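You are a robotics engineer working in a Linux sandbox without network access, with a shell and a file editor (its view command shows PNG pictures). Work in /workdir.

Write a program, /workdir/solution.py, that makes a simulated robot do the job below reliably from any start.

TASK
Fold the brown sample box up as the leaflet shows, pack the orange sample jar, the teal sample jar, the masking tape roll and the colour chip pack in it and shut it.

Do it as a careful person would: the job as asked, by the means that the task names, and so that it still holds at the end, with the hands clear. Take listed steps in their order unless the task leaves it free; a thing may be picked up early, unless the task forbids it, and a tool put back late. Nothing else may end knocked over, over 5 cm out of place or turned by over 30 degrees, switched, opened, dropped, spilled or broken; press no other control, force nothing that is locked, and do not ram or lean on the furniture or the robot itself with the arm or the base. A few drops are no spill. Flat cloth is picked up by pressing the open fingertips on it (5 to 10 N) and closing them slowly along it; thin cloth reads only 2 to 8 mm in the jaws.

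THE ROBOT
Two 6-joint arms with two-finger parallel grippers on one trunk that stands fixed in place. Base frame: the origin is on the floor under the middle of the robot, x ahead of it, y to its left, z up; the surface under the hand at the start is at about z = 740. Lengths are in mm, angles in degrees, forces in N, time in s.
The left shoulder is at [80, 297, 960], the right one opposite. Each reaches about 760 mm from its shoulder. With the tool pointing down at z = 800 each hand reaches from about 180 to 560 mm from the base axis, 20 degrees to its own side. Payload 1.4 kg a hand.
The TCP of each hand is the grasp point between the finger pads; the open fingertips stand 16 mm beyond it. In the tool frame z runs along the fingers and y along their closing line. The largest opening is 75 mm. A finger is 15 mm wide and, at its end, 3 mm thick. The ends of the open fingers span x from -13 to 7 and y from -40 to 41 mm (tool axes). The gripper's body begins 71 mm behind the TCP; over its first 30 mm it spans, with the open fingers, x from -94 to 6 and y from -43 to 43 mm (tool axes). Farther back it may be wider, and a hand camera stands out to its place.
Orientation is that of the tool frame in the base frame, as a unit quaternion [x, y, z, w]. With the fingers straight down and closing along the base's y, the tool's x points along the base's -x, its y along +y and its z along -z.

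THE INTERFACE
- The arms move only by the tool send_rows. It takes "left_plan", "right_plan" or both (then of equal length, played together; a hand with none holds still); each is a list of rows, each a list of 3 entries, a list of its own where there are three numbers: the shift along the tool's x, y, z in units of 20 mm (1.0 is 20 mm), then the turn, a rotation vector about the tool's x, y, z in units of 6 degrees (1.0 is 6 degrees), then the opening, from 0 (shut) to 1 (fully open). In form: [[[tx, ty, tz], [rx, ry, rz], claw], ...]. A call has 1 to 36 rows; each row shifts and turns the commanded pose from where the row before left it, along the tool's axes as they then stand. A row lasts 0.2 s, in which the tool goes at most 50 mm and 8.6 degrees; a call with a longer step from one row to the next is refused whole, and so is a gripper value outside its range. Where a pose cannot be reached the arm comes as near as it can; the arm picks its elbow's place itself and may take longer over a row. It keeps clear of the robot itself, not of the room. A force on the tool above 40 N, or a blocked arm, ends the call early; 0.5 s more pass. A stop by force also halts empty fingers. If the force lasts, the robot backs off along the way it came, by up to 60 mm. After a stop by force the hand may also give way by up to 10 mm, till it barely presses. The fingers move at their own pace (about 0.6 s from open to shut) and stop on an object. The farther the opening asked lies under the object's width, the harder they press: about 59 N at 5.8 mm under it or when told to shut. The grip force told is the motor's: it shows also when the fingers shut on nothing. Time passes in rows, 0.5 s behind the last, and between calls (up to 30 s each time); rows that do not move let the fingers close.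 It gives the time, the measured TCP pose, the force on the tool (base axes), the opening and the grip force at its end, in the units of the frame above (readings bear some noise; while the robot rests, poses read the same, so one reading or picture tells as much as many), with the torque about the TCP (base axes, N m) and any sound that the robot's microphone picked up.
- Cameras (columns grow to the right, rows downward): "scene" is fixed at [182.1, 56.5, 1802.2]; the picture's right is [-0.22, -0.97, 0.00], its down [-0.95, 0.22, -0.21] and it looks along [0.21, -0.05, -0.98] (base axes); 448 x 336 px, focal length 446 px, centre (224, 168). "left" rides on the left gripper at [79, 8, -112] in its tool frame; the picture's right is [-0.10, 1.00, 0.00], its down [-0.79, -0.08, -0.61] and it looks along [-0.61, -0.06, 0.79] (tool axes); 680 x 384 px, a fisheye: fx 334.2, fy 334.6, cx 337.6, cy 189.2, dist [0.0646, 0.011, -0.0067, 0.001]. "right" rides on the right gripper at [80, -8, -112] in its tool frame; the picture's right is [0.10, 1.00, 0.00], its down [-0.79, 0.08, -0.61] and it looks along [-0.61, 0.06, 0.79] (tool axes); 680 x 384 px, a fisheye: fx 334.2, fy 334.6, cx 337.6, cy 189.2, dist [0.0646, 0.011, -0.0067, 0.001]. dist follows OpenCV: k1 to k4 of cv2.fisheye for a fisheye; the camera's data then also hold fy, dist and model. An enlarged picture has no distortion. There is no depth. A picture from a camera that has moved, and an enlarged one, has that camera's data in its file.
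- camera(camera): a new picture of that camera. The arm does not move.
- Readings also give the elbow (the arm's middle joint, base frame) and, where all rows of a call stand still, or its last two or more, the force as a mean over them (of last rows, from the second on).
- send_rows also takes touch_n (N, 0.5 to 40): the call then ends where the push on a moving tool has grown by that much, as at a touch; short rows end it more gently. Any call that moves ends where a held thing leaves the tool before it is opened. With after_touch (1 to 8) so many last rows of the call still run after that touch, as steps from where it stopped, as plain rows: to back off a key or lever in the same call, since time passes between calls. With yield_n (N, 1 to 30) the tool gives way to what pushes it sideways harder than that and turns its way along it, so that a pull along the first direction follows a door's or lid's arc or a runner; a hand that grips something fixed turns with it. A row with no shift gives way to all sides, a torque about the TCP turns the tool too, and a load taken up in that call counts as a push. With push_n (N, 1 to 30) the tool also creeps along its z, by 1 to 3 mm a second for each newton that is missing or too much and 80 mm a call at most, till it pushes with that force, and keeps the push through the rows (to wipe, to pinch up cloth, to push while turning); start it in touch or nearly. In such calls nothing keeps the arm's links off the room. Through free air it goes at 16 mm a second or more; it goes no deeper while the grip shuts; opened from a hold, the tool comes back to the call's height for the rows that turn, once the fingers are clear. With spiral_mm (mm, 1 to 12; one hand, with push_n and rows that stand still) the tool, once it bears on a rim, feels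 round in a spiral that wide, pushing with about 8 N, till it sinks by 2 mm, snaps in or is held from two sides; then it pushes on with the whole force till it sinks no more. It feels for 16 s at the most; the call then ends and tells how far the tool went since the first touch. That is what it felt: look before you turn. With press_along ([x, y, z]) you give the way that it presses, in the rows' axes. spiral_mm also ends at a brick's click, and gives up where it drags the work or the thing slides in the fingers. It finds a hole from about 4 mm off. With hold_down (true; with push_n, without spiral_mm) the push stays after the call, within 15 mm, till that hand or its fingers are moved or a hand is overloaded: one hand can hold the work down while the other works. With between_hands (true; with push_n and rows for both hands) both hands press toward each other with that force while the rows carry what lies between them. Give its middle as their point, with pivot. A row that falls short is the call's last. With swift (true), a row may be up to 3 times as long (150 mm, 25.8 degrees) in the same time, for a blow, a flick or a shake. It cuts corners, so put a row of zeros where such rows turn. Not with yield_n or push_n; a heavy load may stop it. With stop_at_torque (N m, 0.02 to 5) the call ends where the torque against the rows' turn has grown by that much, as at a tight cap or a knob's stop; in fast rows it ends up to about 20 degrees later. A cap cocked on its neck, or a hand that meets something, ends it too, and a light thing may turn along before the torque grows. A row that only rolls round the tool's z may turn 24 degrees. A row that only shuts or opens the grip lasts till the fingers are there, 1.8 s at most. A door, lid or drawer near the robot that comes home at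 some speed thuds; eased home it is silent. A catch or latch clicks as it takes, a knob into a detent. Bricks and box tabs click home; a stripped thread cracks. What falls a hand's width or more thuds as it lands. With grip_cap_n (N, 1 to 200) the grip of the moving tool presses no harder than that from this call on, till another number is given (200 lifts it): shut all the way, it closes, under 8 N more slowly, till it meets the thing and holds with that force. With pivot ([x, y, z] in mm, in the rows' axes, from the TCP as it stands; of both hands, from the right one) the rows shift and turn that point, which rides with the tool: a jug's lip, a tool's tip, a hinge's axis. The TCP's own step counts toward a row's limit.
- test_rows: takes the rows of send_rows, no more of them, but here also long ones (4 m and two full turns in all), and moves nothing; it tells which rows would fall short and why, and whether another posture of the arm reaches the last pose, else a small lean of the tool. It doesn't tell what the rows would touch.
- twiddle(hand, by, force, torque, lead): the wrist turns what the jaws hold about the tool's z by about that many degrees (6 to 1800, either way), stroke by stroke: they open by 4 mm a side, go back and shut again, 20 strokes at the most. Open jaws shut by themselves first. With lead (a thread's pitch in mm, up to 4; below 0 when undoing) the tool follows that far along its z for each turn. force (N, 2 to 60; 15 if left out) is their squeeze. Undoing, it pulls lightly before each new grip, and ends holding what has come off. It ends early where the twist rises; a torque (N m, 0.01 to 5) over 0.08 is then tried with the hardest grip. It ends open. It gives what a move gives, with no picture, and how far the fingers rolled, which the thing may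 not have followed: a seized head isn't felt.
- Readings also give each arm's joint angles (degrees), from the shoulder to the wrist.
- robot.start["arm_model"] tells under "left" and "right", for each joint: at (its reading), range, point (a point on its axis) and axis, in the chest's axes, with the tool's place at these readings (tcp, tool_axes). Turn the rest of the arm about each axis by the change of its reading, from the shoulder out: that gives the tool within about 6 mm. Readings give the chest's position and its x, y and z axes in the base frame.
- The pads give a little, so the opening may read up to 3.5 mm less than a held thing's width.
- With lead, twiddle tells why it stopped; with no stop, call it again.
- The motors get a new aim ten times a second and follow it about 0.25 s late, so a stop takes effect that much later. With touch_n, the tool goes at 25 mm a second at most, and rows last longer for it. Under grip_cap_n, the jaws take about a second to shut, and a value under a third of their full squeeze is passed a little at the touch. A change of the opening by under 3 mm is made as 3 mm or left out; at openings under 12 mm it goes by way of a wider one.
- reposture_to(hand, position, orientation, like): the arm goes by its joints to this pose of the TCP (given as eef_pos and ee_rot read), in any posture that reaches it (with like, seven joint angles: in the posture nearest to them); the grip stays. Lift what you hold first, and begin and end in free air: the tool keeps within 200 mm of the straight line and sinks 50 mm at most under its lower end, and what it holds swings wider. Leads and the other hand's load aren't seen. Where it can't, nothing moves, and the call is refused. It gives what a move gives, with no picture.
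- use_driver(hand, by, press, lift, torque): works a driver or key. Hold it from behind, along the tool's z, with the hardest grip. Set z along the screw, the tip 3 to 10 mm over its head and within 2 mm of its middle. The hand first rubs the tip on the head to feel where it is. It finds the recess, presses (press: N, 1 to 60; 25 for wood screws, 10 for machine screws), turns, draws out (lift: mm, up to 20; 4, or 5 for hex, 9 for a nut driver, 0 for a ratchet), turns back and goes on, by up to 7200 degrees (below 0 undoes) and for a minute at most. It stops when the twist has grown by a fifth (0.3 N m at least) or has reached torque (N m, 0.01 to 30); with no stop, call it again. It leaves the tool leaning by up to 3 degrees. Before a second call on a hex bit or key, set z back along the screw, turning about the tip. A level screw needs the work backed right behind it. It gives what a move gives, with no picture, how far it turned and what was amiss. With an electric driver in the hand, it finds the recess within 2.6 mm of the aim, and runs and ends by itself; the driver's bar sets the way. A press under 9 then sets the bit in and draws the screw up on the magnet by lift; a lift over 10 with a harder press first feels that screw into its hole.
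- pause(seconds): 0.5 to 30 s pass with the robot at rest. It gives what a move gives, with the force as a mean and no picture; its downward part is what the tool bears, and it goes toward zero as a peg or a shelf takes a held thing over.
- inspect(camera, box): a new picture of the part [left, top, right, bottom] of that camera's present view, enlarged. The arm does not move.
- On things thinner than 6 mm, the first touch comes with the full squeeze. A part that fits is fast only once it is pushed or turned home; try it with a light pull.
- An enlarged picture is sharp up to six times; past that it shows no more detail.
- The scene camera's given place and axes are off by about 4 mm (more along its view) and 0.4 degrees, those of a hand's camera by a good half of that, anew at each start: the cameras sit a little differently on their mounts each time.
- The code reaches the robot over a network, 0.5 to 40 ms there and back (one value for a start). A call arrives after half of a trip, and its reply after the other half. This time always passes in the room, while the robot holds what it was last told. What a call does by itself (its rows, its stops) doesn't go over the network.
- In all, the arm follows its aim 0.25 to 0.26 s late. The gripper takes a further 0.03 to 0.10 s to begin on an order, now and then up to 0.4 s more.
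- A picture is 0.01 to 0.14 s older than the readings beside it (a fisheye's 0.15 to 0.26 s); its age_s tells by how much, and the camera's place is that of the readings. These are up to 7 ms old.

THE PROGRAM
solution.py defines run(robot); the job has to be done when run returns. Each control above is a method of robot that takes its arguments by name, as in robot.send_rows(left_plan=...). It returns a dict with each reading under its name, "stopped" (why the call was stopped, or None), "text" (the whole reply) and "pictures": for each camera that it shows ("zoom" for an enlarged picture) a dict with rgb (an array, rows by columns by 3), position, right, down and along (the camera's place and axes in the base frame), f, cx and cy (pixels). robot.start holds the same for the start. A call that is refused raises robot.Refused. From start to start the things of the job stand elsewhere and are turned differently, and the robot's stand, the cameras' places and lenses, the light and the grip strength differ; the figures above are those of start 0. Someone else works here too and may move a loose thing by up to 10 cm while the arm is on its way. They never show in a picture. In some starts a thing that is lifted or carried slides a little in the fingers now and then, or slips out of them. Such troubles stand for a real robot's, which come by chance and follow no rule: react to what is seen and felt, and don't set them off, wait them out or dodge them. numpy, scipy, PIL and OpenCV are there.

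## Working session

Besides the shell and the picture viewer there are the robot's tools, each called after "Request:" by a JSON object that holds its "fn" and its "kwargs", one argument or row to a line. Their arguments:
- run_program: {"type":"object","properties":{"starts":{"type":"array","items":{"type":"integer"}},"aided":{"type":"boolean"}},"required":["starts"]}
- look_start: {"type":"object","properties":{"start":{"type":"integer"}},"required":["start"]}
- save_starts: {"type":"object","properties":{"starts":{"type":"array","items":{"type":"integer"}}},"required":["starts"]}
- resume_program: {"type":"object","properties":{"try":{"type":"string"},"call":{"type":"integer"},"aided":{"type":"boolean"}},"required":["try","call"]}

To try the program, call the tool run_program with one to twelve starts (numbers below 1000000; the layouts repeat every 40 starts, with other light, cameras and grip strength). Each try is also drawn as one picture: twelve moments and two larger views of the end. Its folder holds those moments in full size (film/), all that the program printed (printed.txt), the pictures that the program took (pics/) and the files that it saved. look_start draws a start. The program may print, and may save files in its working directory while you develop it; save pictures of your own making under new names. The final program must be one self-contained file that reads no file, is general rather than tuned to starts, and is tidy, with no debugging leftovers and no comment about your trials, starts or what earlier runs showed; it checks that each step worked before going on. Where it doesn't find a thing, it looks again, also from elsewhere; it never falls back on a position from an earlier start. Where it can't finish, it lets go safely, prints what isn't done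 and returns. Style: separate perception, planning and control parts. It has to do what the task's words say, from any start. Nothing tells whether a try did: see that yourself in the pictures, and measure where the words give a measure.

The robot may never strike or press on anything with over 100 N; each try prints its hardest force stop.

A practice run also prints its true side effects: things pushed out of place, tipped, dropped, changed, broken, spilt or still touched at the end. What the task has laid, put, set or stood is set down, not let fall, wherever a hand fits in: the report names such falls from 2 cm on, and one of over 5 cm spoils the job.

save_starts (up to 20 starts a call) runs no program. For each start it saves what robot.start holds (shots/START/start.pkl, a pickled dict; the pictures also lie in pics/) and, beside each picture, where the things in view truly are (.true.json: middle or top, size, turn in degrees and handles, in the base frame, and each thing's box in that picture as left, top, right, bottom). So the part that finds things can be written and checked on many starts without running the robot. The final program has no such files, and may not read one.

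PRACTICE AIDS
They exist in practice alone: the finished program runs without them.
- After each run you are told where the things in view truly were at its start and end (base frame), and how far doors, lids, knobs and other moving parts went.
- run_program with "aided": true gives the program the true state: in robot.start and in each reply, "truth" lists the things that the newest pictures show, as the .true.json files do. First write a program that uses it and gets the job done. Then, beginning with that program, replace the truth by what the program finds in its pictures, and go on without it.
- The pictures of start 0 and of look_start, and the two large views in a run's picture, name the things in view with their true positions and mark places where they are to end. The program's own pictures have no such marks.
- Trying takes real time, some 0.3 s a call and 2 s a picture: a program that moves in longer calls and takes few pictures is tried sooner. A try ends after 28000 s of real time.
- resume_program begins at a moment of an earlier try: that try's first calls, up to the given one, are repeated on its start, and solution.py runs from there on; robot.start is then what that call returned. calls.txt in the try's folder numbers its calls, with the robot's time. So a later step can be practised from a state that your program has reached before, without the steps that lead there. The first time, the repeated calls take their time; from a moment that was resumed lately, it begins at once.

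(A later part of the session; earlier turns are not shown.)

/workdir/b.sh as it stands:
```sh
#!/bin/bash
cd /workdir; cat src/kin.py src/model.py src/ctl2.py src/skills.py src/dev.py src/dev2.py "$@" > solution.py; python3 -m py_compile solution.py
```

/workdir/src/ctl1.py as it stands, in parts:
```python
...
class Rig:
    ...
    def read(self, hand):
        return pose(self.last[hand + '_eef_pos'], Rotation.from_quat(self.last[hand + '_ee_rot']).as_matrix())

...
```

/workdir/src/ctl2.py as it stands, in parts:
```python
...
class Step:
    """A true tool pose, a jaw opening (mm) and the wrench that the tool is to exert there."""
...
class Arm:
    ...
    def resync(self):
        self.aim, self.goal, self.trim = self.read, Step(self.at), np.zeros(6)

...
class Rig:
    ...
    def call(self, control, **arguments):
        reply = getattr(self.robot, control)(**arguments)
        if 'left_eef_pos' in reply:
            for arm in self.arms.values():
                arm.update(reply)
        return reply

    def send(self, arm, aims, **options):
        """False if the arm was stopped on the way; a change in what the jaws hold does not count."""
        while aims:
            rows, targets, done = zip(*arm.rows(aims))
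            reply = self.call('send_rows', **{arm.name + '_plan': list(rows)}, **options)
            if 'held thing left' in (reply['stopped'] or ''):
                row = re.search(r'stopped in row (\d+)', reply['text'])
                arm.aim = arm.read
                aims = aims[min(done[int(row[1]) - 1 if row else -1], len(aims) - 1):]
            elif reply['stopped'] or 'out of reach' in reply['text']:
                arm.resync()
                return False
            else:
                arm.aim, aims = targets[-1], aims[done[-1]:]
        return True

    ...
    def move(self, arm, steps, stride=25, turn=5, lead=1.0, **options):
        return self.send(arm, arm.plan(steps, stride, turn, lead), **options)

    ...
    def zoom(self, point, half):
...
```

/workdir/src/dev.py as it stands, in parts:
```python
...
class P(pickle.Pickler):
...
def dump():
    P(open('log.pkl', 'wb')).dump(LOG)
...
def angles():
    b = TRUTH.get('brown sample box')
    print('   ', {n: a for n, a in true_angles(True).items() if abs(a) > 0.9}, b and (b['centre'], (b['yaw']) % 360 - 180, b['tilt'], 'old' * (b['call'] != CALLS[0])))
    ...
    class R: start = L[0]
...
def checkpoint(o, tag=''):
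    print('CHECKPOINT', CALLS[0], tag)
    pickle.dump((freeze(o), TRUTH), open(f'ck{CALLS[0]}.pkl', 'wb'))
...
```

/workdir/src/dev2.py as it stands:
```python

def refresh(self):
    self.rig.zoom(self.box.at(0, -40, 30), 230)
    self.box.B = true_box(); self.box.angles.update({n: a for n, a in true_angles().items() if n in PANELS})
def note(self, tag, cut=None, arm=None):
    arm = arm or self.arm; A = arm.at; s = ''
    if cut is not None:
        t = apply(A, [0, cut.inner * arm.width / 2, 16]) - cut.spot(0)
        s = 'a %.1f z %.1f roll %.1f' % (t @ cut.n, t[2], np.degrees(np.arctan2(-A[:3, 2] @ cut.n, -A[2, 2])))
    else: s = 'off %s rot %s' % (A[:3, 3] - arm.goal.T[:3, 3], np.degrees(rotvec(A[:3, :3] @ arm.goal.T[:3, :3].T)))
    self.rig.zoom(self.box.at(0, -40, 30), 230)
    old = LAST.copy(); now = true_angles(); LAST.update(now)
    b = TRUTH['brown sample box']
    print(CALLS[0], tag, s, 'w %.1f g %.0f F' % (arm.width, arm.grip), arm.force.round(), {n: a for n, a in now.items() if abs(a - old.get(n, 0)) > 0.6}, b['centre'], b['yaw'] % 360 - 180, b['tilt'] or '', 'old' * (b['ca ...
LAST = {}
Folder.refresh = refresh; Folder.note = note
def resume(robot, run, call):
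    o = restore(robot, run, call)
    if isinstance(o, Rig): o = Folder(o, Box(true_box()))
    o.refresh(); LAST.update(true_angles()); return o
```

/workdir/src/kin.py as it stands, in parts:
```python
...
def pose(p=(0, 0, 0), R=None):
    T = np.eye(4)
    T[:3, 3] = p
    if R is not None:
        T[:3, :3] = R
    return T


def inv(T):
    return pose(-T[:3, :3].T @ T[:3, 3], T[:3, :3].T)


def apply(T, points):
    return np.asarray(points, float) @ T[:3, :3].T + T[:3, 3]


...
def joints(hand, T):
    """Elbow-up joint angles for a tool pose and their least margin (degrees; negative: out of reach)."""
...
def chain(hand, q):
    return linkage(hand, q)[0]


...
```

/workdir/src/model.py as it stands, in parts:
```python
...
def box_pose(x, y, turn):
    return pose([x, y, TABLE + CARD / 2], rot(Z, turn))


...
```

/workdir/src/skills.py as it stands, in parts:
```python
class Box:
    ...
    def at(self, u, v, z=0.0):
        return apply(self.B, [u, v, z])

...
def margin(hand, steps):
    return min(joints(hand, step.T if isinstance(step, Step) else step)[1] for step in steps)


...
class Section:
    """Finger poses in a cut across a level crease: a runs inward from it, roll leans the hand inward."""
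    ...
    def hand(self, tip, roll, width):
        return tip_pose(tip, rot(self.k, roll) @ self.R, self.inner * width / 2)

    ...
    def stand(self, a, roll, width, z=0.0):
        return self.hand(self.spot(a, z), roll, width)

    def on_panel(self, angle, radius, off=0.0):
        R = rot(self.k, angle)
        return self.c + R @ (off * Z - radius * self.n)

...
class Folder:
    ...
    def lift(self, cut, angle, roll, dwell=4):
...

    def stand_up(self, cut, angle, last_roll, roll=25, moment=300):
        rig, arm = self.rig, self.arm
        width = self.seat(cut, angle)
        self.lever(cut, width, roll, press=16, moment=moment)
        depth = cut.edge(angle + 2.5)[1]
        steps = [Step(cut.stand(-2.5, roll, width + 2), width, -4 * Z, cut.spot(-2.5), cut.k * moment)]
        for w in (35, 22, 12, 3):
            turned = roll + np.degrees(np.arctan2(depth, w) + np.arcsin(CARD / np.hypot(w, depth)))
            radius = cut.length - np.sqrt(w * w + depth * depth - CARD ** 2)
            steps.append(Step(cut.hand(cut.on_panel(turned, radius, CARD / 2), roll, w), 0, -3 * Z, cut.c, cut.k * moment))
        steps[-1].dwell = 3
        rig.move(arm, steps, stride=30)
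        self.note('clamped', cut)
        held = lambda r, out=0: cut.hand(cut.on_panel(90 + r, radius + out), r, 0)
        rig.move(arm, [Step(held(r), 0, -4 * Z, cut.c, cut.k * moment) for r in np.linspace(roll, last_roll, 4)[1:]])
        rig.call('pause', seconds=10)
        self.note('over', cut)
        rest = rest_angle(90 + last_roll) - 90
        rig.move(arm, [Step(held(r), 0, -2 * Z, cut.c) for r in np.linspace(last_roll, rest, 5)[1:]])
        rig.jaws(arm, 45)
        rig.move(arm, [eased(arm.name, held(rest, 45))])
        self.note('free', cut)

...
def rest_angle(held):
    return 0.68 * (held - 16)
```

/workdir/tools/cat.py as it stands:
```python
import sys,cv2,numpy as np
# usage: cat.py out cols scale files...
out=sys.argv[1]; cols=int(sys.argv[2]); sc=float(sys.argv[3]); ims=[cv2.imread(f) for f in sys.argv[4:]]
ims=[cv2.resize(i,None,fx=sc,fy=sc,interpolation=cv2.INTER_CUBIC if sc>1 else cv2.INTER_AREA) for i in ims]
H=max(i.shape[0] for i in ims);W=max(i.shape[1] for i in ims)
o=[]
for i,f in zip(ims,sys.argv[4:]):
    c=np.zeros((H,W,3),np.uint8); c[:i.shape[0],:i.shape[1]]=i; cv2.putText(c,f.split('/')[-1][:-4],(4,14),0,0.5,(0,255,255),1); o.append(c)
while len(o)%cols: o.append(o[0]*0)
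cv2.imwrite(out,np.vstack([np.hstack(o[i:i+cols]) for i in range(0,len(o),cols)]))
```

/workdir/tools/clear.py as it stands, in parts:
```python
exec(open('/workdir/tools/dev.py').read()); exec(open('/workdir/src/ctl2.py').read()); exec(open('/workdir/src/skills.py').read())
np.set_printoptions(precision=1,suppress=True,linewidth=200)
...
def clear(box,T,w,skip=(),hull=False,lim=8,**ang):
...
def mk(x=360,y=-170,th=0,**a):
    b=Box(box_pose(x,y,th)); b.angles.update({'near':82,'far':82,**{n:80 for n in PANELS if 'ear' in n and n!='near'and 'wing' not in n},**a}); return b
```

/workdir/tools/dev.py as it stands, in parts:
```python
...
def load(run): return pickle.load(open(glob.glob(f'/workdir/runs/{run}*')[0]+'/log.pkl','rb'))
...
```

View /workdir/tmp/a.png

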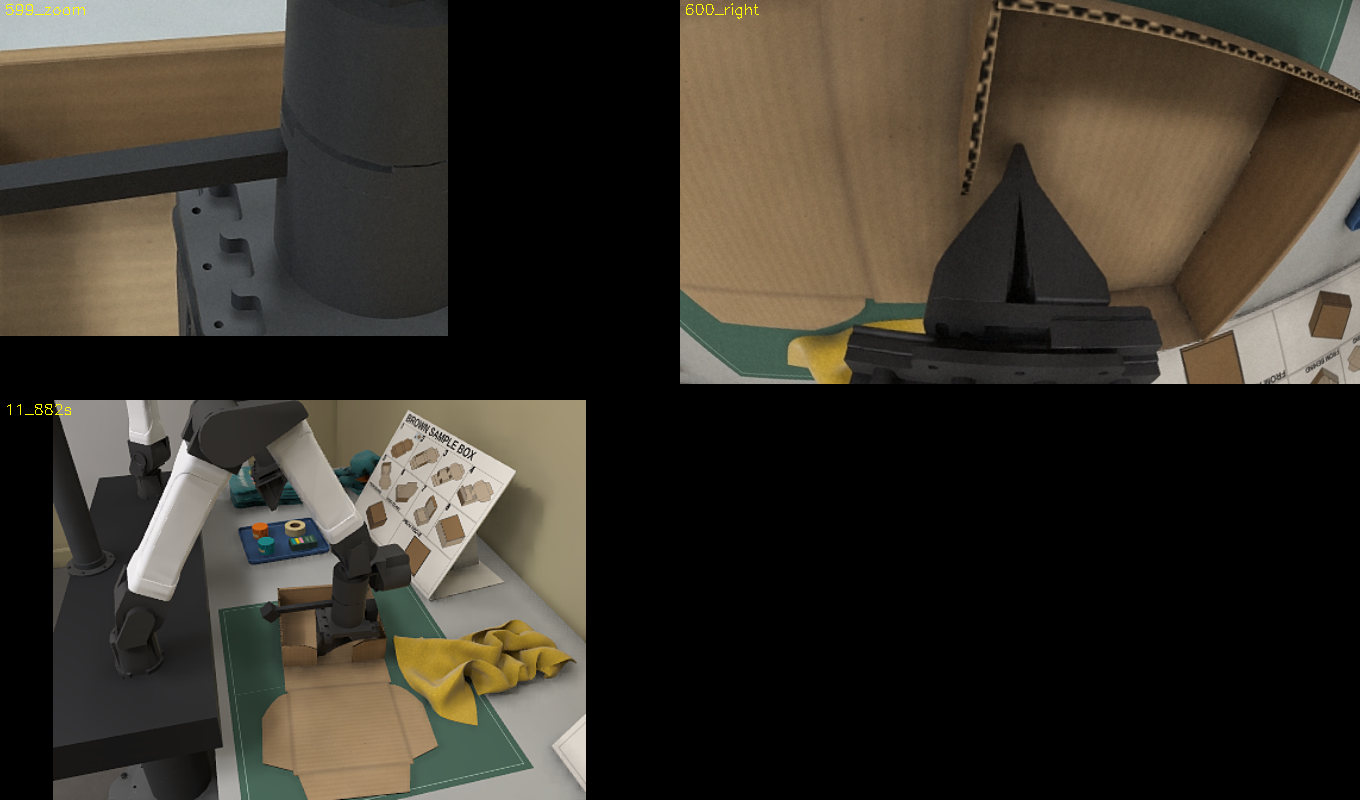

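```bash
cd /workdir && cat exp/e19.py exp/e20.py exp/e30.py exp/e31.py exp/e32.py; grep -v '!!' runs/028*/printed.txt | cut -c1-200 | head -40; python3 tools/layouts.py | head -45; cat tools/layouts.py
```

```text
def run(robot):
    f = resume(robot,'027',186); box=f.box
    try:
        f.carry('near',(-118,0),box_pose(350,-160,0)); f.refresh(); checkpoint(f)
        cut=lambda: Section(box,'far',53.5,-10,CAM)
        CAM=max((1,-1),key=lambda c: margin('right',[Section(box,'far',53.5,-10,c).stand(0,r,50) for r in (0,45)]))
        f.lift(cut(),0,40); f.refresh()
        f.stand_up(cut(),box.angles['far'],48); f.refresh(); checkpoint(f)
        f.turn_ear('near front ear'); f.refresh(); checkpoint(f)
    finally: dump()

def section(box,name,L,along,rolls):
    return max((Section(box,name,L,along,c) for c in (1,-1)),key=lambda s: margin('right',[s.stand(0,r,50) for r in rolls]))
def run(robot):
    f = resume(robot,'028',275); box=f.box
    try:
        for n in ('far front ear','near back ear','far back ear'):
            while box.angles[n]<65: f.turn_ear(n); f.refresh()
        checkpoint(f)
        cut=lambda: section(box,'top',58.6,0,(0,45))
        tot=lambda: box.angles['top']+box.angles['inner']
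        f.lift(cut(),0,45); f.refresh(); checkpoint(f)
        f.stand_up(cut(),tot(),40); f.refresh(); checkpoint(f)
    finally: dump()
def run(robot):
    f = resume(robot,'028',253); box=f.box
    try:
        for n in ('near','far'):
            cuts=[Section(box,n,53.5,0,cam) for cam in (1,-1)]
            ms=[margin('right',[c.stand(56,r,w) for r,w in ((3,75),(30,75),(30,30))]+[c.stand(56,3,75,70)]) for c in cuts]; print(ms)
            overfold(f,cuts[int(np.argmax(ms))],box.angles[n]); f.refresh(); checkpoint(f)
    except Failure as e: print(e)
    finally: dump()
def run(robot):
    f = resume(robot,'042',299); box=f.box
    try:
        note=Folder.note; Folder.note=lambda s,t,*a,**k: note(s,t,*a,**k) if t in('turned','free') else None
        f.lift(Section(box,'inner',51.8,-15,-1),0,42); f.refresh()
        for n in ('near front ear','far front ear','near back ear','far back ear'):
            for _ in range(3):
                if box.angles[n]<72: f.turn_ear(n,146); f.refresh()
        Folder.note=note
        checkpoint(f)
        f.pin(); f.refresh(); checkpoint(f)
        raise_front(f, Section(box,'front',53,0,-1,10)); f.refresh(); checkpoint(f)
    except Failure as e: print(e)
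    finally: dump()
def run(robot):
    f = resume(robot,'042',276); box=f.box
    try:
        bend(f,'far',150); f.refresh(); checkpoint(f)
        note=Folder.note; Folder.note=lambda s,t,*a,**k: note(s,t,*a,**k) if t in('free',) else None
        f.lift(Section(box,'inner',51.8,-15,-1),0,42); f.refresh()
        for n in ('near front ear','far front ear','near back ear','far back ear'):
            for _ in range(3):
                if box.angles[n]<72:
                    turn_ear(f,n,146); f.refresh()
                    assert abs(box.B[1,0])<0.3
        Folder.note=note
        checkpoint(f)
        f.pin(); f.refresh(); checkpoint(f)
        raise_front(f, Section(box,'front',53,0,-1,10)); f.refresh(); checkpoint(f)
    except Failure as e: print(e)
    finally: dump()
208 carried off [7.9 6.3 2.7] rot [ 1.7 -1.4 -0. ] w 39.9 g 0 F [ 1. -1. -2.] {} [352.0, -160.0, 742.0] 0.0  
CHECKPOINT 209 
222 seated a 0.1 z -3.2 roll -3.0 w 50.5 g 10 F [ 0. -0. 16.] {} [352.0, -160.0, 741.0] 0.0  
224 levered a 4.0 z -2.4 roll 39.2 w 49.8 g 5 F [-0. -1. 19.] {'far': 43.4} [352.0, -160.0, 741.0] 0.0  
227 free a 1.9 z 52.5 roll 1.6 w 74.9 g 0 F [-6. -2.  2.] {'far': 20.9} [352.0, -160.0, 742.0] 0.0  
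241 seated a -0.2 z -2.8 roll -2.9 w 46.4 g 11 F [-1. -0. 17.] {'far': 21.9} [352.0, -160.0, 741.0] 0.0  
243 levered a 2.3 z -1.2 roll 24.2 w 46.4 g 11 F [ 2.  1. 16.] {'far': 49.8} [352.0, -160.0, 741.0] 0.0  
245 clamped a 14.9 z 27.2 roll 24.9 w 2.3 g 57 F [4. 1. 0.] {'far': 114.4} [351.0, -164.0, 742.0] -1.0  
248 over a 27.8 z 19.3 roll 47.8 w 2.3 g 57 F [-0. -1.  6.] {'far': 137.4, 'far back ear': -4.2, 'far front ear': -4.0} [350.0, -163.0, 741.0] -1.0  
252 free a 7.4 z 78.3 roll -6.5 w 44.8 g 0 F [ 1.  1. -0.] {'far': 81.4, 'far back ear': -1.1, 'far front ear': -1.1} [354.0, -160.0, 742.0] 0.0  
CHECKPOINT 253 
near front ear margin 34.10682722373784
263 clamped off [0.1 1.3 0.3] rot [-0.2  0.1  0.3] w 2.3 g 57 F [-2. -3.  1.] {} [356.0, -160.0, 742.0] 0.0  
265 ear 45 off [-0.8 -0.  -0.7] rot [-0.3  0.5  0.6] w 2.3 g 57 F [-0.  0.  5.] {'near front ear': 43.6} [355.0, -162.0, 742.0] -1.0  
267 ear 90 off [-0.6  0.3 -0.7] rot [0.2 0.2 0.6] w 2.3 g 57 F [4. 4. 2.] {'near front ear': 87.9} [353.0, -163.0, 742.0] -2.0  
269 ear 138 off [ 0.3  1.2 -1. ] rot [ 0.4 -0.   0.7] w 2.3 g 57 F [2. 2. 2.] {'near front ear': 135.0} [352.0, -165.0, 742.0] -2.0  
274 free off [4.6 4.5 4.2] rot [ 1.  -1.   0.1] w 36.1 g 0 F [-0. -1. -2.] {'near front ear': 80.6} [355.0, -167.0, 742.0] -3.0  
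CHECKPOINT 275 
0 box [478.0, -85.0] 25 tray ([482.0, 263.0], -90.0) edge 197 min item y 223.0 4
1 box [389.0, -294.0] 19 tray None edge 197 min item y -14.0 4
2 box [454.0, -108.0] -6 tray ([473.0, 209.0], -94.0) edge 297 min item y 167.0 4
3 box [326.0, -279.0] -3 tray ([335.0, 110.0], -92.0) edge None min item y 68.0 4
4 box [468.0, -188.0] -4 tray ([419.0, 177.0], -95.0) edge 247 min item y 134.0 4
5 box [521.0, -169.0] -13 tray None edge 347 min item y 156.0 4
6 box [419.0, -106.0] 6 tray ([376.0, 213.0], -76.0) edge None min item y 164.0 4
7 box [455.0, -166.0] 18 tray None edge 297 min item y 165.0 4
8 box [350.0, -208.0] 26 tray ([370.0, 141.0], -79.0) edge 197 min item y 94.0 4
9 box [432.0, -161.0] 20 tray None edge 297 min item y 148.0 4
10 box [484.0, -261.0] 19 tray ([535.0, 49.0], -96.0) edge None min item y 5.0 4
11 box [372.0, -251.0] 3 tray ([402.0, 78.0], -86.0) edge 197 min item y 36.0 4
12 box [488.0, -213.0] 5 tray None edge 347 min item y 117.0 4
13 box [294.0, -129.0] 7 tray ([360.0, 178.0], -86.0) edge None min item y 136.0 4
14 box [449.0, -163.0] 21 tray None edge 247 min item y 114.0 4
15 box [446.0, -169.0] -7 tray None edge 297 min item y 66.0 4
16 box [423.0, -177.0] 13 tray ([430.0, 182.0], -100.0) edge 197 min item y 136.0 4
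17 box [404.0, -114.0] 9 tray ([355.0, 193.0], -87.0) edge 147 min item y 152.0 4
18 box [348.0, -145.0] 29 tray ([400.0, 170.0], -87.0) edge None min item y 130.0 4
19 box [432.0, -148.0] -1 tray None edge 197 min item y 135.0 4
20 box [290.0, -302.0] 21 tray None edge 147 min item y -24.0 4
21 box [396.0, -242.0] -23 tray None edge 197 min item y 55.0 4
22 box [435.0, -171.0] -14 tray None edge 247 min item y 132.0 4
23 box [381.0, -243.0] 16 tray None edge 197 min item y 33.0 4
24 box [518.0, -185.0] -3 tray ([478.0, 132.0], -84.0) edge 297 min item y 89.0 4
25 box [427.0, -257.0] 3 tray ([383.0, 85.0], -85.0) edge 197 min item y 43.0 4
26 box [404.0, -240.0] -8 tray None edge 247 min item y 17.0 4
27 box [437.0, -205.0] 7 tray ([418.0, 120.0], -68.0) edge 247 min item y 67.0 4
28 box [358.0, -108.0] 5 tray ([419.0, 188.0], -103.0) edge 147 min item y 140.0 4
29 box [472.0, -229.0] 15 tray ([496.0, 88.0], -102.0) edge 297 min item y 40.0 4
30 box [528.0, -240.0] -23 tray None edge 297 min item y 18.0 4
31 box [369.0, -204.0] 16 tray ([417.0, 111.0], -88.0) edge None min item y 71.0 4
32 box [399.0, -224.0] 6 tray None edge 197 min item y 40.0 4
33 box [386.0, -114.0] 13 tray None edge 197 min item y 173.0 4
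34 box [512.0, -189.0] -7 tray None edge 297 min item y 83.0 4
35 box [460.0, -199.0] 0 tray None edge 247 min item y 51.0 4
36 box [465.0, -118.0] 6 tray None edge 297 min item y 141.0 4
37 box [344.0, -171.0] 34 tray ([404.0, 142.0], -86.0) edge None min item y 101.0 4
38 box [419.0, -127.0] -9 tray ([425.0, 218.0], -79.0) edge 247 min item y 172.0 4
39 box [379.0, -160.0] 3 tray ([461.0, 186.0], -104.0) edge 247 min item y 137.0 4
dict_keys(['brown sample box', 'orange sample jar', 'brown sample box inside', 'teal sample jar', 'masking tape roll', 'colour chip pack', 'brown sample box right front ear', 'brown sample box right side', 'brown sample box front wall', 'brown sample box wall top', 'brown sample box inner wall', 'picking tray', 'folded teal t-shirt', 'brown sample box right back ear', 'brown sample box back wall'])
{'name': 'picking tray', 'centre': [461.0, 186.0, 747.0], 'size': [170.0, 200.0, 14.0], 'yaw': -104.0, 'tilt': 0, 'foot_top_z': [740.0, 754.0], 'box': [250, 55, 400, 204]}
import json,glob,numpy as np
def layout(n):
    o={}
    for f in glob.glob(f'/workdir/shots/{n}/pics/*.true.json'):
        d=json.load(open(f)); d=d if isinstance(d,list) else d.get('things',d)
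        for t in d: o[t['name']]=t
    return o
if __name__=='__main__':
    for n in range(40):
        o=layout(n); b=o['brown sample box']; t=o.get('picking tray'); s=o.get('folded teal t-shirt')
        items=[o[k]['centre'] for k in o if 'jar' in k and 'goal' not in k or k in('masking tape roll','colour chip pack')]
        print(n,'box',b['centre'][:2],round(b['yaw']%360-180),'tray',t and (t['centre'][:2],t['yaw']),'edge',s and round((s['centre'][0]-217-47)/50)*50+47,'min item y',min(i[1] for i in items),len(items))
    print(o.keys()); print(o['picking tray'])
```

```bash
cd /workdir && cat > tmp/q.py <<'E'
exec(open('/workdir/tools/clear.py').read())
for x,y,th in ((380,-176,-7),(380,-176,0),(420,-176,0),(380,-120,0),(444,-176,0),(400,-240,0)):
  b=mk(x,y,th,near=90,far=90,front=90,top=85,inner=95)
  print(x,y,th)
  for n,L,al in (('flap',45.7,0),('near wing',45.1,-238),('far wing',45.1,-238)):
    for cam in (1,-1):
      o=[]
      for pitch in (-20,-10,0,10,20):
        c=Section(b,n,L,al,cam,pitch)
        held=lambda r: c.hand(c.on_panel(90+r,20),r,0)
        o.append([round(margin('right',[T])) for T in (c.stand(0,0,50,60),c.stand(0,0,50),c.stand(0,42,50),held(48),held(58))])
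      print('  ',n,cam,(c.R[:,0]).round(1),o)
E
python3 tmp/q.py
```

```text
380 -176 -7
   flap 1 [-0.9  0.1  0.3] [[53, 49, 33, 34, 32], [53, 60, 45, 40, 30], [41, 52, 46, 40, 30], [28, 38, 46, 41, 33], [15, 24, 31, 25, 18]]
   flap -1 [ 0.9 -0.1 -0.3] [[-24, -24, -29, -38, -37], [-26, -26, -40, -52, -57], [-29, -29, -51, -59, -49], [-33, -33, -62, -47, -35], [-36, -36, -52, -38, -26]]
   near wing 1 [0.1 0.9 0.3] [[27, 21, 22, 9, -3], [30, 24, 21, 8, -5], [34, 29, 19, 6, -7], [38, 35, 16, 4, -8], [43, 42, 14, 2, -9]]
   near wing -1 [-0.1 -0.9 -0.3] [[25, 21, 25, 13, 2], [25, 20, 23, 11, -1], [18, 18, 20, 8, -4], [9, 9, 17, 5, -6], [0, 0, 14, 2, -9]]
   far wing 1 [-0.1 -0.9  0.3] [[14, 14, 12, 10, 12], [19, 19, 18, 17, 8], [24, 24, 23, 20, 2], [28, 28, 28, 21, 2], [32, 32, 32, 25, 7]]
   far wing -1 [ 0.1  0.9 -0.3] [[25, 34, 50, 42, 37], [30, 40, 44, 33, 27], [34, 44, 37, 26, 15], [37, 40, 33, 22, 6], [36, 36, 31, 19, 0]]
380 -176 0
   flap 1 [-0.9  0.   0.3] [[62, 59, 38, 37, 36], [49, 60, 50, 42, 32], [36, 47, 47, 40, 30], [23, 32, 45, 40, 31], [8, 17, 31, 27, 21]]
   flap -1 [ 0.9  0.  -0.3] [[-21, -21, -22, -27, -24], [-23, -23, -31, -40, -40], [-26, -26, -42, -53, -59], [-29, -29, -53, -58, -47], [-33, -33, -60, -47, -34]]
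   near wing 1 [0.  0.9 0.3] [[32, 27, 20, 6, -8], [37, 32, 17, 4, -11], [42, 38, 14, 0, -14], [46, 45, 11, -3, -17], [39, 51, 7, -6, -20]]
   near wing -1 [ 0.  -0.9 -0.3] [[25, 24, 24, 11, -1], [17, 17, 21, 8, -5], [9, 9, 17, 4, -9], [1, 1, 13, 0, -13], [-7, -7, 8, -4, -17]]
   far wing 1 [ 0.  -0.9  0.3] [[10, 10, 6, 4, 6], [14, 14, 13, 12, 14], [19, 19, 18, 18, 11], [23, 23, 23, 22, 7], [27, 27, 27, 26, 8]]
   far wing -1 [ 0.   0.9 -0.3] [[16, 20, 49, 43, 37], [23, 29, 53, 42, 38], [29, 37, 46, 35, 25], [33, 43, 41, 29, 15], [37, 41, 37, 26, 8]]
420 -176 0
   flap 1 [-0.9  0.   0.3] [[59, 68, 48, 46, 36], [45, 55, 50, 42, 32], [30, 40, 47, 40, 30], [14, 22, 43, 39, 31], [-10, 1, 20, 16, 9]]
   flap -1 [ 0.9  0.  -0.3] [[-25, -25, -25, -29, -25], [-27, -27, -34, -41, -41], [-29, -29, -44, -54, -60], [-32, -32, -55, -57, -47], [-35, -35, -58, -46, -34]]
   near wing 1 [0.  0.9 0.3] [[41, 36, 12, -4, -22], [45, 41, 10, -7, -28], [49, 46, 6, -10, -37], [44, 53, 3, -14, -38], [37, 49, -1, -18, -39]]
   near wing -1 [ 0.  -0.9 -0.3] [[25, 25, 17, 3, -11], [19, 19, 13, -1, -16], [12, 12, 10, -5, -22], [5, 5, 6, -10, -28], [-2, -2, 1, -15, -40]]
   far wing 1 [ 0.  -0.9  0.3] [[11, 11, 9, 8, 10], [16, 16, 15, 14, 16], [20, 20, 19, 19, 19], [23, 23, 23, 23, 17], [27, 27, 27, 27, 18]]
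   far wing -1 [ 0.   0.9 -0.3] [[-4, 3, 50, 45, 40], [7, 11, 51, 51, 41], [14, 18, 47, 43, 30], [20, 24, 43, 38, 22], [24, 29, 39, 35, 16]]
380 -120 0
   flap 1 [-0.9  0.   0.3] [[54, 50, 38, 40, 30], [53, 62, 47, 40, 30], [40, 50, 46, 40, 31], [26, 36, 44, 37, 30], [12, 21, 25, 19, 11]]
   flap -1 [ 0.9  0.  -0.3] [[-29, -29, -34, -44, -44], [-31, -31, -45, -58, -60], [-34, -34, -57, -53, -43], [-37, -37, -57, -43, -31], [-40, -40, -48, -35, -23]]
   near wing 1 [0.  0.9 0.3] [[30, 25, 18, 5, -8], [32, 27, 17, 4, -9], [35, 30, 16, 3, -10], [39, 35, 15, 2, -11], [44, 42, 13, 0, -12]]
   near wing -1 [ 0.  -0.9 -0.3] [[30, 27, 21, 9, -3], [29, 25, 19, 7, -5], [24, 24, 17, 5, -8], [15, 15, 15, 3, -10], [6, 6, 12, 0, -13]]
   far wing 1 [ 0.  -0.9  0.3] [[17, 17, 15, 14, 16], [22, 22, 21, 21, 9], [26, 26, 26, 23, 6], [30, 30, 30, 25, 8], [34, 34, 35, 30, 13]]
   far wing -1 [ 0.   0.9 -0.3] [[24, 33, 52, 42, 37], [29, 38, 45, 34, 25], [32, 41, 40, 28, 15], [34, 37, 36, 24, 8], [33, 33, 33, 23, 5]]
444 -176 0
   flap 1 [-0.9  0.   0.3] [[57, 68, 55, 46, 35], [42, 50, 50, 42, 31], [26, 30, 47, 40, 30], [6, 11, 32, 31, 27], [-14, -8, 9, 7, -3]]
   flap -1 [ 0.9  0.  -0.3] [[-28, -28, -26, -30, -26], [-29, -29, -35, -42, -42], [-31, -31, -45, -55, -60], [-34, -34, -56, -57, -47], [-37, -37, -57, -46, -34]]
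   near wing 1 [0.  0.9 0.3] [[46, 42, 7, -11, -36], [50, 46, 4, -16, -37], [48, 51, 1, -21, -37], [42, 54, -3, -29, -38], [36, 47, -6, -33, -39]]
   near wing -1 [ 0.  -0.9 -0.3] [[26, 26, 12, -3, -20], [20, 20, 9, -8, -28], [14, 14, 5, -13, -38], [7, 7, 1, -18, -39], [0, 0, -4, -25, -40]]
   far wing 1 [ 0.  -0.9  0.3] [[2, 7, 10, 9, 11], [8, 13, 16, 15, 17], [13, 17, 20, 20, 21], [16, 19, 24, 23, 22], [17, 20, 27, 27, 23]]
   far wing -1 [ 0.   0.9 -0.3] [[-11, -8, 51, 46, 41], [-3, 0, 50, 51, 43], [3, 7, 46, 46, 34], [8, 13, 42, 42, 26], [13, 17, 39, 39, 21]]
400 -240 0
   flap 1 [-0.9  0.   0.3] [[55, 65, 47, 43, 42], [41, 51, 54, 46, 36], [27, 33, 49, 42, 31], [11, 15, 45, 39, 29], [-13, -7, 27, 29, 27]]
   flap -1 [ 0.9  0.  -0.3] [[-15, -15, -13, -16, -11], [-17, -17, -20, -25, -22], [-20, -20, -30, -37, -38], [-23, -23, -41, -50, -56], [-27, -27, -52, -60, -50]]
   near wing 1 [0.  0.9 0.3] [[42, 38, 18, 1, -17], [49, 45, 12, -5, -26], [48, 52, 6, -11, -36], [39, 51, 0, -19, -37], [31, 41, -6, -32, -39]]
   near wing -1 [ 0.  -0.9 -0.3] [[9, 9, 18, 9, -5], [3, 3, 15, 3, -11], [-2, -2, 12, -3, -19], [-9, -9, 5, -10, -28], [-15, -15, -1, -17, -40]]
   far wing 1 [ 0.  -0.9  0.3] [[3, 3, -2, -5, -2], [8, 8, 5, 4, 6], [11, 11, 11, 10, 12], [15, 15, 15, 15, 17], [18, 18, 19, 19, 14]]
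   far wing -1 [ 0.   0.9 -0.3] [[-8, -5, 46, 41, 34], [2, 6, 55, 50, 43], [11, 15, 55, 49, 39], [20, 24, 51, 42, 28], [27, 32, 47, 37, 19]]
```

```bash
cd /workdir && sed -i 's/def stand_up(self, cut, angle, last_roll, roll=25, moment=300):/def stand_up(self, cut, angle, last_roll, roll=25, moment=300, pauses=1):/; s/^        rig.call(.pause., seconds=10)\n        self.note(.over., cut)\n        rest/X/' src/skills.py && python3 - <<'E'
s=open('/workdir/src/skills.py').read()
s=s.replace("""        rig.call('pause', seconds=10)
        self.note('over', cut)
        rest = rest_angle(90 + last_roll) - 90""","""        for _ in range(pauses):
            rig.call('pause', seconds=10 if pauses == 1 else 30)
        self.note('over', cut)
        rest = rest_angle(90 + last_roll) - 90""")
open('/workdir/src/skills.py','w').write(s)
s=open('/workdir/src/dev2.py').read()
s=s.replace("self.rig.zoom(self.box.at(0, -40, 30), 230)","self.rig.zoom(self.box.at(0, -110, 30), 300)")
open('/workdir/src/dev2.py','w').write(s)
E
cat > exp/e37.py <<'E'
def run(robot):
    f = resume(robot,'048',540); box=f.box; rig=f.rig; arm=f.arm
    try:
        rig.move(arm,[Step(arm.goal.T)],lead=0); rig.move(arm,[pose([0,0,70])@arm.goal.T])
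        note=Folder.note; Folder.note=lambda s,t,*a,**k: note(s,t,*a,**k) if t in('levered','over','free') else None
        cut=lambda: Section(box,'flap',45.7,5,1)
        f.lift(cut(),0,40); f.refresh()
        f.stand_up(cut(),box.angles['flap'],58,pauses=4); f.refresh(); checkpoint(f)
        cut=lambda: Section(box,'far wing',45.1,-238,1,0)
        f.lift(cut(),0,40); f.refresh()
        f.stand_up(cut(),box.angles['far wing'],58); f.refresh(); checkpoint(f)
        cut=lambda: Section(box,'near wing',45.1,-238,-1,0)
        f.lift(cut(),0,40); f.refresh()
        f.stand_up(cut(),box.angles['near wing'],45); f.refresh(); checkpoint(f)
    except Failure as e: print(e)
    finally: dump()
E
./b.sh exp/e37.py
```

```text
(no output)
```

Request:
{"fn": "resume_program", "kwargs": {
  "try": "048_start17",
  "call": 540,
  "aided": true
}}

```text
start 17: the program ran to its end; ended at 1109 s after 90 calls; force stops 1, the hardest at 108 N; side effects: none; picture: runs/049_start17/film.png
truly, at the start (base frame, mm): brown sample box middle [404.0, -114.0, 741.0], turned -171.0 degrees; orange sample jar middle [305.0, 228.0, 759.0], turned -87.0 degrees; brown sample box inside top [404.0, -115.0, 743.0], turned -171.0 degrees; teal sample jar middle [309.0, 152.0, 759.0], turned -87.0 degrees; masking tape roll middle [395.0, 231.0, 753.0], turned -177.0 degrees; colour chip pack middle [399.0, 155.0, 753.0], turned -87.0 degrees; brown sample box right front ear middle [270.0, -21.0, 741.0], turned to -0.0 degrees (shut 90.0, open 0.0); picking tray middle [355.0, 193.0, 747.0], turned -87.0 degrees; brown sample box right side middle [287.0, -132.0, 741.0], turned to -0.0 degrees (shut 90.0, open 0.0); brown sample box front wall middle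 [386.0, -2.0, 741.0], turned to -0.0 degrees (shut 90.0, open 0.0); brown sample box wall top middle [382.0, 28.0, 741.0], turned to 0.0 degrees (shut 90.0, open 0.0); brown sample box inner wall middle [377.0, 57.0, 741.0], turned to 0.0 degrees (shut 90.0, open 0.0); folded teal t-shirt middle [364.0, 478.0, 792.0], turned -90.0 degrees; brown sample box right back ear middle [305.0, -243.0, 741.0], turned to 0.0 degrees (shut 90.0, open 0.0); folded teal t-shirt middle [377.0, 477.0, 771.0], turned -89.0 degrees; folded teal t-shirt middle [368.0, 480.0, 750.0], turned -91.0 degrees
truly, at the end (base frame, mm): brown sample box middle [370.0, -118.0, 742.0], turned 166.0 degrees; orange sample jar middle [305.0, 228.0, 759.0], turned -87.0 degrees; brown sample box inside top [369.0, -120.0, 743.0], turned 166.0 degrees; teal sample jar middle [309.0, 152.0, 759.0], turned -87.0 degrees; masking tape roll middle [395.0, 231.0, 753.0], turned -177.0 degrees; colour chip pack middle [399.0, 155.0, 753.0], turned -87.0 degrees; brown sample box left lid wing middle [420.0, -362.0, 742.0], turned to 0.0 degrees (shut 90.0, open 0.0); brown sample box lid middle [316.0, -333.0, 741.0], turned to 0.0 degrees (shut 90.0, open 0.0); brown sample box left back ear middle [410.0, -216.0, 768.0], turned to 86.3 degrees (shut 90.0, open 0.0); brown sample box lid flap middle [291.0, -433.0, 742.0], turned to 0.0 degrees (shut 90.0, open 0.0); brown sample box back wall middle [342.0, -228.0, 742.0], turned to -0.0 degrees (shut 90.0, open 0.0); picking tray middle [355.0, 193.0, 747.0], turned -87.0 degrees; brown sample box right front ear middle [329.0, -22.0, 768.0], turned to 89.6 degrees (shut 90.0, open 0.0); brown sample box wall top middle [390.0, -37.0, 795.0], turned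 to 80.5 degrees (shut 90.0, open 0.0); brown sample box front wall middle [390.0, -34.0, 768.0], turned to 89.5 degrees (shut 90.0, open 0.0); brown sample box inner wall middle [389.0, -41.0, 770.0], turned to 98.6 degrees (shut 90.0, open 0.0)
truly, parts that move: brown sample box right front ear turns from 90 (shut) to 0 (open) degrees: -0 at the start, -0 to 89.6 on the way, 89.6 at the end; brown sample box right side turns from 90 (shut) to 0 (open) degrees: -0 at the start, -0 to 89.7 on the way, 89.7 at the end; brown sample box front wall turns from 90 (shut) to 0 (open) degrees: -0 at the start, -0 to 90 on the way, 89.5 at the end; brown sample box wall top turns from 90 (shut) to 0 (open) degrees: 0 at the start, 0 to 80.7 on the way, 80.5 at the end; brown sample box inner wall turns from 90 (shut) to 0 (open) degrees: 0 at the start, 0 to 110.3 on the way, 98.6 at the end; brown sample box right back ear turns from 90 (shut) to 0 (open) degrees: 0 at the start, 0 to 87 on the way, 86.9 at the end; brown sample box back wall turns from 90 (shut) to 0 (open) degrees: 0 at the start, 0 to 0 on the way, -0 at the end; brown sample box left back ear turns from 90 (shut) to 0 (open) degrees: 86.4 at the start, 86.3 to 86.4 on the way, 86.3 at the end
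560 levered a 29.1 z -0.5 roll 29.6 w 37.6 g 0 F [-0. -5. 14.] {} [384.0, -149.0, 742.0] -7.0  
563 free a 19.5 z 63.5 roll -4.8 w 74.9 g 0 F [-4.  4.  0.] {} [384.0, -149.0, 742.0] -7.0  
579 levered a 32.5 z -0.1 roll 14.6 w 40.7 g 0 F [ 2. -3.  5.] {} [386.0, -125.0, 742.0] -7.0  
586 over a 60.0 z 28.9 roll 50.6 w 0.0 g 31 F [-1.  0.  1.] {} [386.0, -127.0, 742.0] -7.0  
590 free a 27.8 z 107.4 roll -4.9 w 45.2 g 0 F [-0.  0. -1.] {} [386.0, -127.0, 742.0] -7.0  
CHECKPOINT 591 
608 levered a 10.5 z -0.3 roll 37.5 w 36.5 g 0 F [ 2. -2. 10.] {} [380.0, -125.0, 742.0] -10.0  
611 free a -10.7 z 79.6 roll 5.0 w 74.5 g 0 F [-6.  1. -0.] {} [380.0, -125.0, 742.0] -10.0  
629 levered a 15.6 z 0.8 roll 21.3 w 40.3 g 0 F [ 3. -0.  6.] {} [369.0, -117.0, 742.0] -14.0  
the right arm cannot reach [ 375. -366.  773.] [  1.  49. 168. -94.  99. -84.]
```

```bash
cd /workdir && cat > tmp/q.py <<'E'
exec(open('/workdir/tools/clear.py').read())
L=load('049')
for r in L:
    if 545<=r['n']<=560 or 600<=r['n']<=608:
        a=r['arms']['right']; T=chain('right',joints('right',a['read'])[0]+a['offset'])
        B=box_pose(380,-176,-7) if r['n']<590 else box_pose(386,-127,-7)
        tips=[apply(inv(B)@T,[0,s*a['width']/2,16]) for s in (1,-1)]
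        print(r['n'],r['control'],tips,'w',a['width'],'g',a['grip'],a['force'],joints('right',T)[0].round(), a['offset'].round(1) if r['n']==545 else '')
E
python3 tmp/q.py; python3 tools/cat.py tmp/a.png 3 0.8 runs/049*/film/0[0-5]*
```

```text
545 send_rows [array([  11. , -283.8,  103.6]), array([   9.5, -344.1,   95.4])] w 60.8 g 0.1 [-4.2  2.4 -0.2] [-34.  30.  94.  56.  82. -26.] [ 0.5  0.   0.1 -0.3  1.4 -0.1]
546 send_rows [array([  12.1, -281.3,   30.2]), array([  12.1, -341.5,   21.8])] w 60.8 g 0.0 [-0.7 -0.6  1.7] [-34.  39.  99.  43.  82. -26.] 
547 send_rows [array([   8.9, -293.8,   14.2]), array([   7.9, -354.6,   11.6])] w 60.8 g 0.2 [-0.5 -0.9  1.5] [-33.  40. 101.  40.  87. -25.] 
548 send_rows [array([   2.4, -293.7,   17.7]), array([   1.6, -354.4,   14.5])] w 60.8 g 0.1 [-4.8  2.8  2.8] [-33.  40.  99.  43.  88. -25.] 
549 send_rows [array([  21.1, -282.6,   23.1]), array([  21. , -342.9,   15.6])] w 60.8 g 0.0 [ 3.2 -2.9 -0.8] [-33.  40.  99.  41.  82. -26.] 
550 send_rows [array([   8.4, -291.4,   16.6]), array([   8.4, -352.1,   12.9])] w 60.8 g 0.1 [ 0.7 -0.4  1. ] [-33.  40. 101.  40.  86. -26.] 
551 send_rows [array([  11.7, -282.2,   16.2]), array([  11.8, -342.6,    9.5])] w 60.8 g 0.0 [-3.8  2.2  1.4] [-33.  40. 100.  41.  83. -26.] 
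552 send_rows [array([   9.3, -287.6,    7.9]), array([   9.3, -348.2,    2.8])] w 60.8 g 0.1 [-2.   1.3  1.5] [-33.  41. 101.  39.  85. -26.] 
553 send_rows [array([   4.7, -296. ,    2.8]), array([   4.5, -356.7,    0.5])] w 60.8 g 0.0 [-1.6  1.6  1.8] [-33.  42. 101.  39.  88. -26.] 
554 send_rows [array([  13. , -279.5,   14. ]), array([  12.9, -339.8,    6.1])] w 60.8 g 0.0 [ 3.9 -1.6 -1.9] [-33.  40. 101.  40.  82. -26.] 
555 send_rows [array([   7.2, -289.6,   11.7]), array([   7.1, -350.3,    7.5])] w 60.8 g 0.0 [-3.5  1.8  0. ] [-33.  41. 100.  40.  86. -26.] 
556 send_rows [array([  13.6, -279.5,    8.1]), array([  13.2, -339.9,    1.3])] w 60.8 g 0.0 [-0.3 -2.4 12.3] [-33.  41. 101.  39.  83. -25.] 
557 send_rows [array([  13.5, -278.8,    8.1]), array([  12.9, -339.6,    1.1])] w 61.2 g 1.0 [-2.2 -0.6 13.6] [-33.  41. 101.  39.  83. -25.] 
558 send_rows [array([  13.8, -291.3,    5.3]), array([  13.6, -332.1,    1.1])] w 41.0 g 0.9 [-3.1 -2.2 12.3] [-32.  41. 101.  39.  84. -25.] 
559 send_rows [array([  13.8, -273.4,    1. ]), array([  12.5, -306.1,   19.5])] w 37.6 g 0.2 [-0.1 -4.9 14.2] [-13.  37. 114.  23. 119.  -6.] 
560 inspect [array([  13.8, -273.4,    1. ]), array([  12.5, -306.1,   19.5])] w 37.6 g 0.2 [-0.1 -4.9 14.2] [-13.  37. 114.  23. 119.  -6.] 
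600 send_rows [array([  87.3, -232.8,   17.2]), array([ 147.7, -232.9,   16.4])] w 60.4 g 0.0 [-2.  -0.7  0.8] [ -5.  45.  90.  46.  88. -87.] 
601 send_rows [array([  83. , -237.9,    6.7]), array([ 143.3, -237.9,    4.7])] w 60.4 g 0.1 [ 0.4 -0.2  1.7] [ -5.  47.  90.  45.  90. -88.] 
602 send_rows [array([  78.1, -232.5,    3.8]), array([ 138.4, -232.5,    0.6])] w 60.4 g 0.1 [ 0.4 -0.7  1.9] [ -5.  47.  90.  46.  88. -88.] 
603 send_rows [array([  89.6, -235.6,   22.7]), array([ 150. , -235.8,   22.7])] w 60.4 g 0.0 [ 3.6 -0.1 -1.5] [ -5.  44.  90.  46.  89. -88.] 
604 send_rows [array([  77.2, -211.1,    2.4]), array([ 137.5, -211.2,   -0.8])] w 60.4 g 0.0 [-1.6 -0.3  6.7] [ -5.  47.  90.  46.  81. -87.] 
605 send_rows [array([  75.9, -211. ,    2.8]), array([ 136.2, -211.1,   -0.6])] w 60.4 g 0.1 [ 0.7 -1.4  7.4] [ -5.  47.  90.  46.  82. -87.] 
606 send_rows [array([  86.4, -210.5,    1.5]), array([ 127. , -210.6,   -0.7])] w 40.7 g 0.1 [-0.8 -1.6  6.6] [ -5.  47.  90.  46.  81. -87.] 
607 send_rows [array([  76.6, -210.2,    1.2]), array([ 105.6, -213.2,   23.1])] w 36.5 g 0.1 [ 1.7 -2.1  9.9] [ -3.  27. 144. -29.  86. -82.] 
608 inspect [array([  76.6, -210.2,    1.2]), array([ 105.6, -213.2,   23.1])] w 36.5 g 0.1 [ 1.7 -2.1  9.9] [ -3.  27. 144. -29.  86. -82.] 
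```

View /workdir/tmp/a.png

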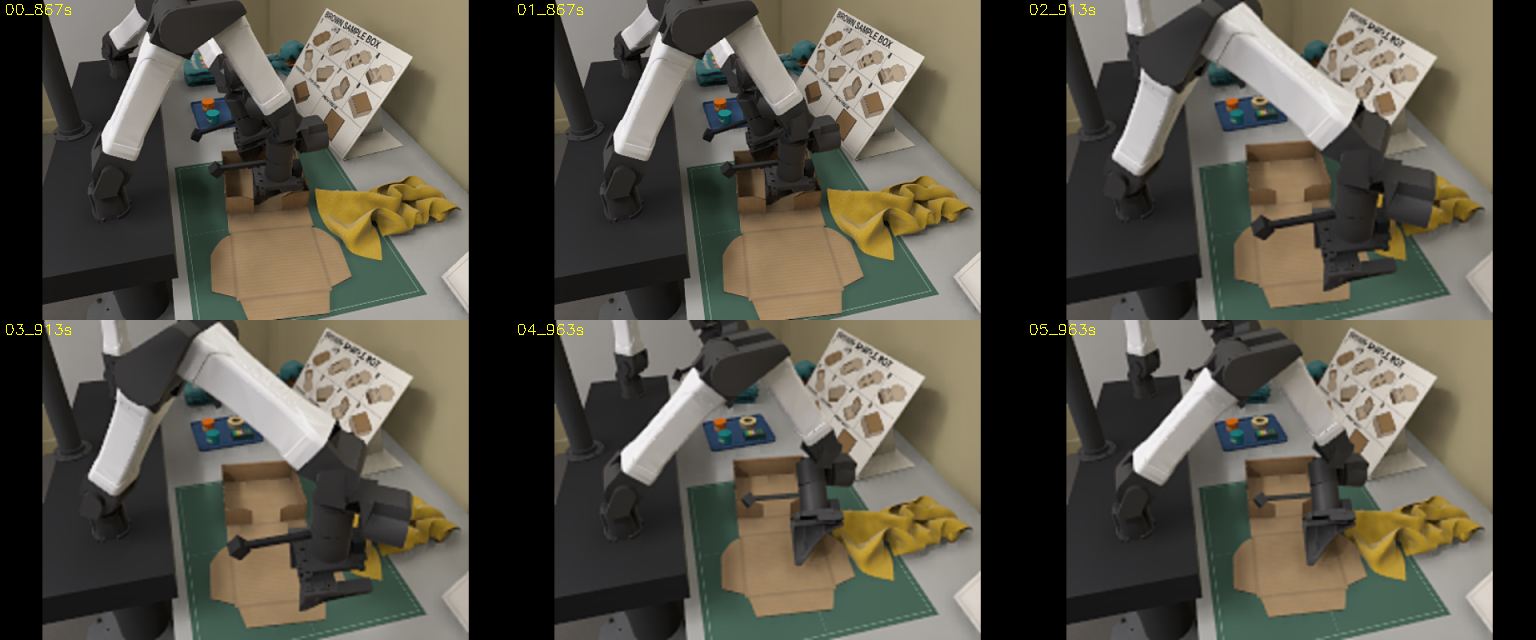

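```bash
cd /workdir && python3 - <<'E'
s=open('/workdir/src/ctl2.py').read()
s=s.replace("""            reply = self.call('send_rows', **{arm.name + '_plan': list(rows)}, **options)
""","""            reply = self.call('send_rows', **{arm.name + '_plan': list(rows)}, **options)
            if reply['stopped']:
                for other in self.arms.values():
                    other.aim = other.read
""")
open('/workdir/src/ctl2.py','w').write(s)
s=open('/workdir/exp/e37.py').read()
s=s.replace("rig.move(arm,[Step(arm.goal.T)],lead=0); rig.move(arm,[pose([0,0,70])@arm.goal.T])","arm.resync(); rig.move(arm,[pose([0,0,70])@arm.goal.T]); print('lag',joints('right',arm.aim)[0]-joints('right',arm.read)[0])")
s=s.replace("Section(box,'far wing',45.1,-238,1,0)","Section(box,'far wing',45.1,-238,-1,0)")
open('/workdir/exp/e37.py','w').write(s)
E
./b.sh exp/e37.py
```

```text
(no output)
```

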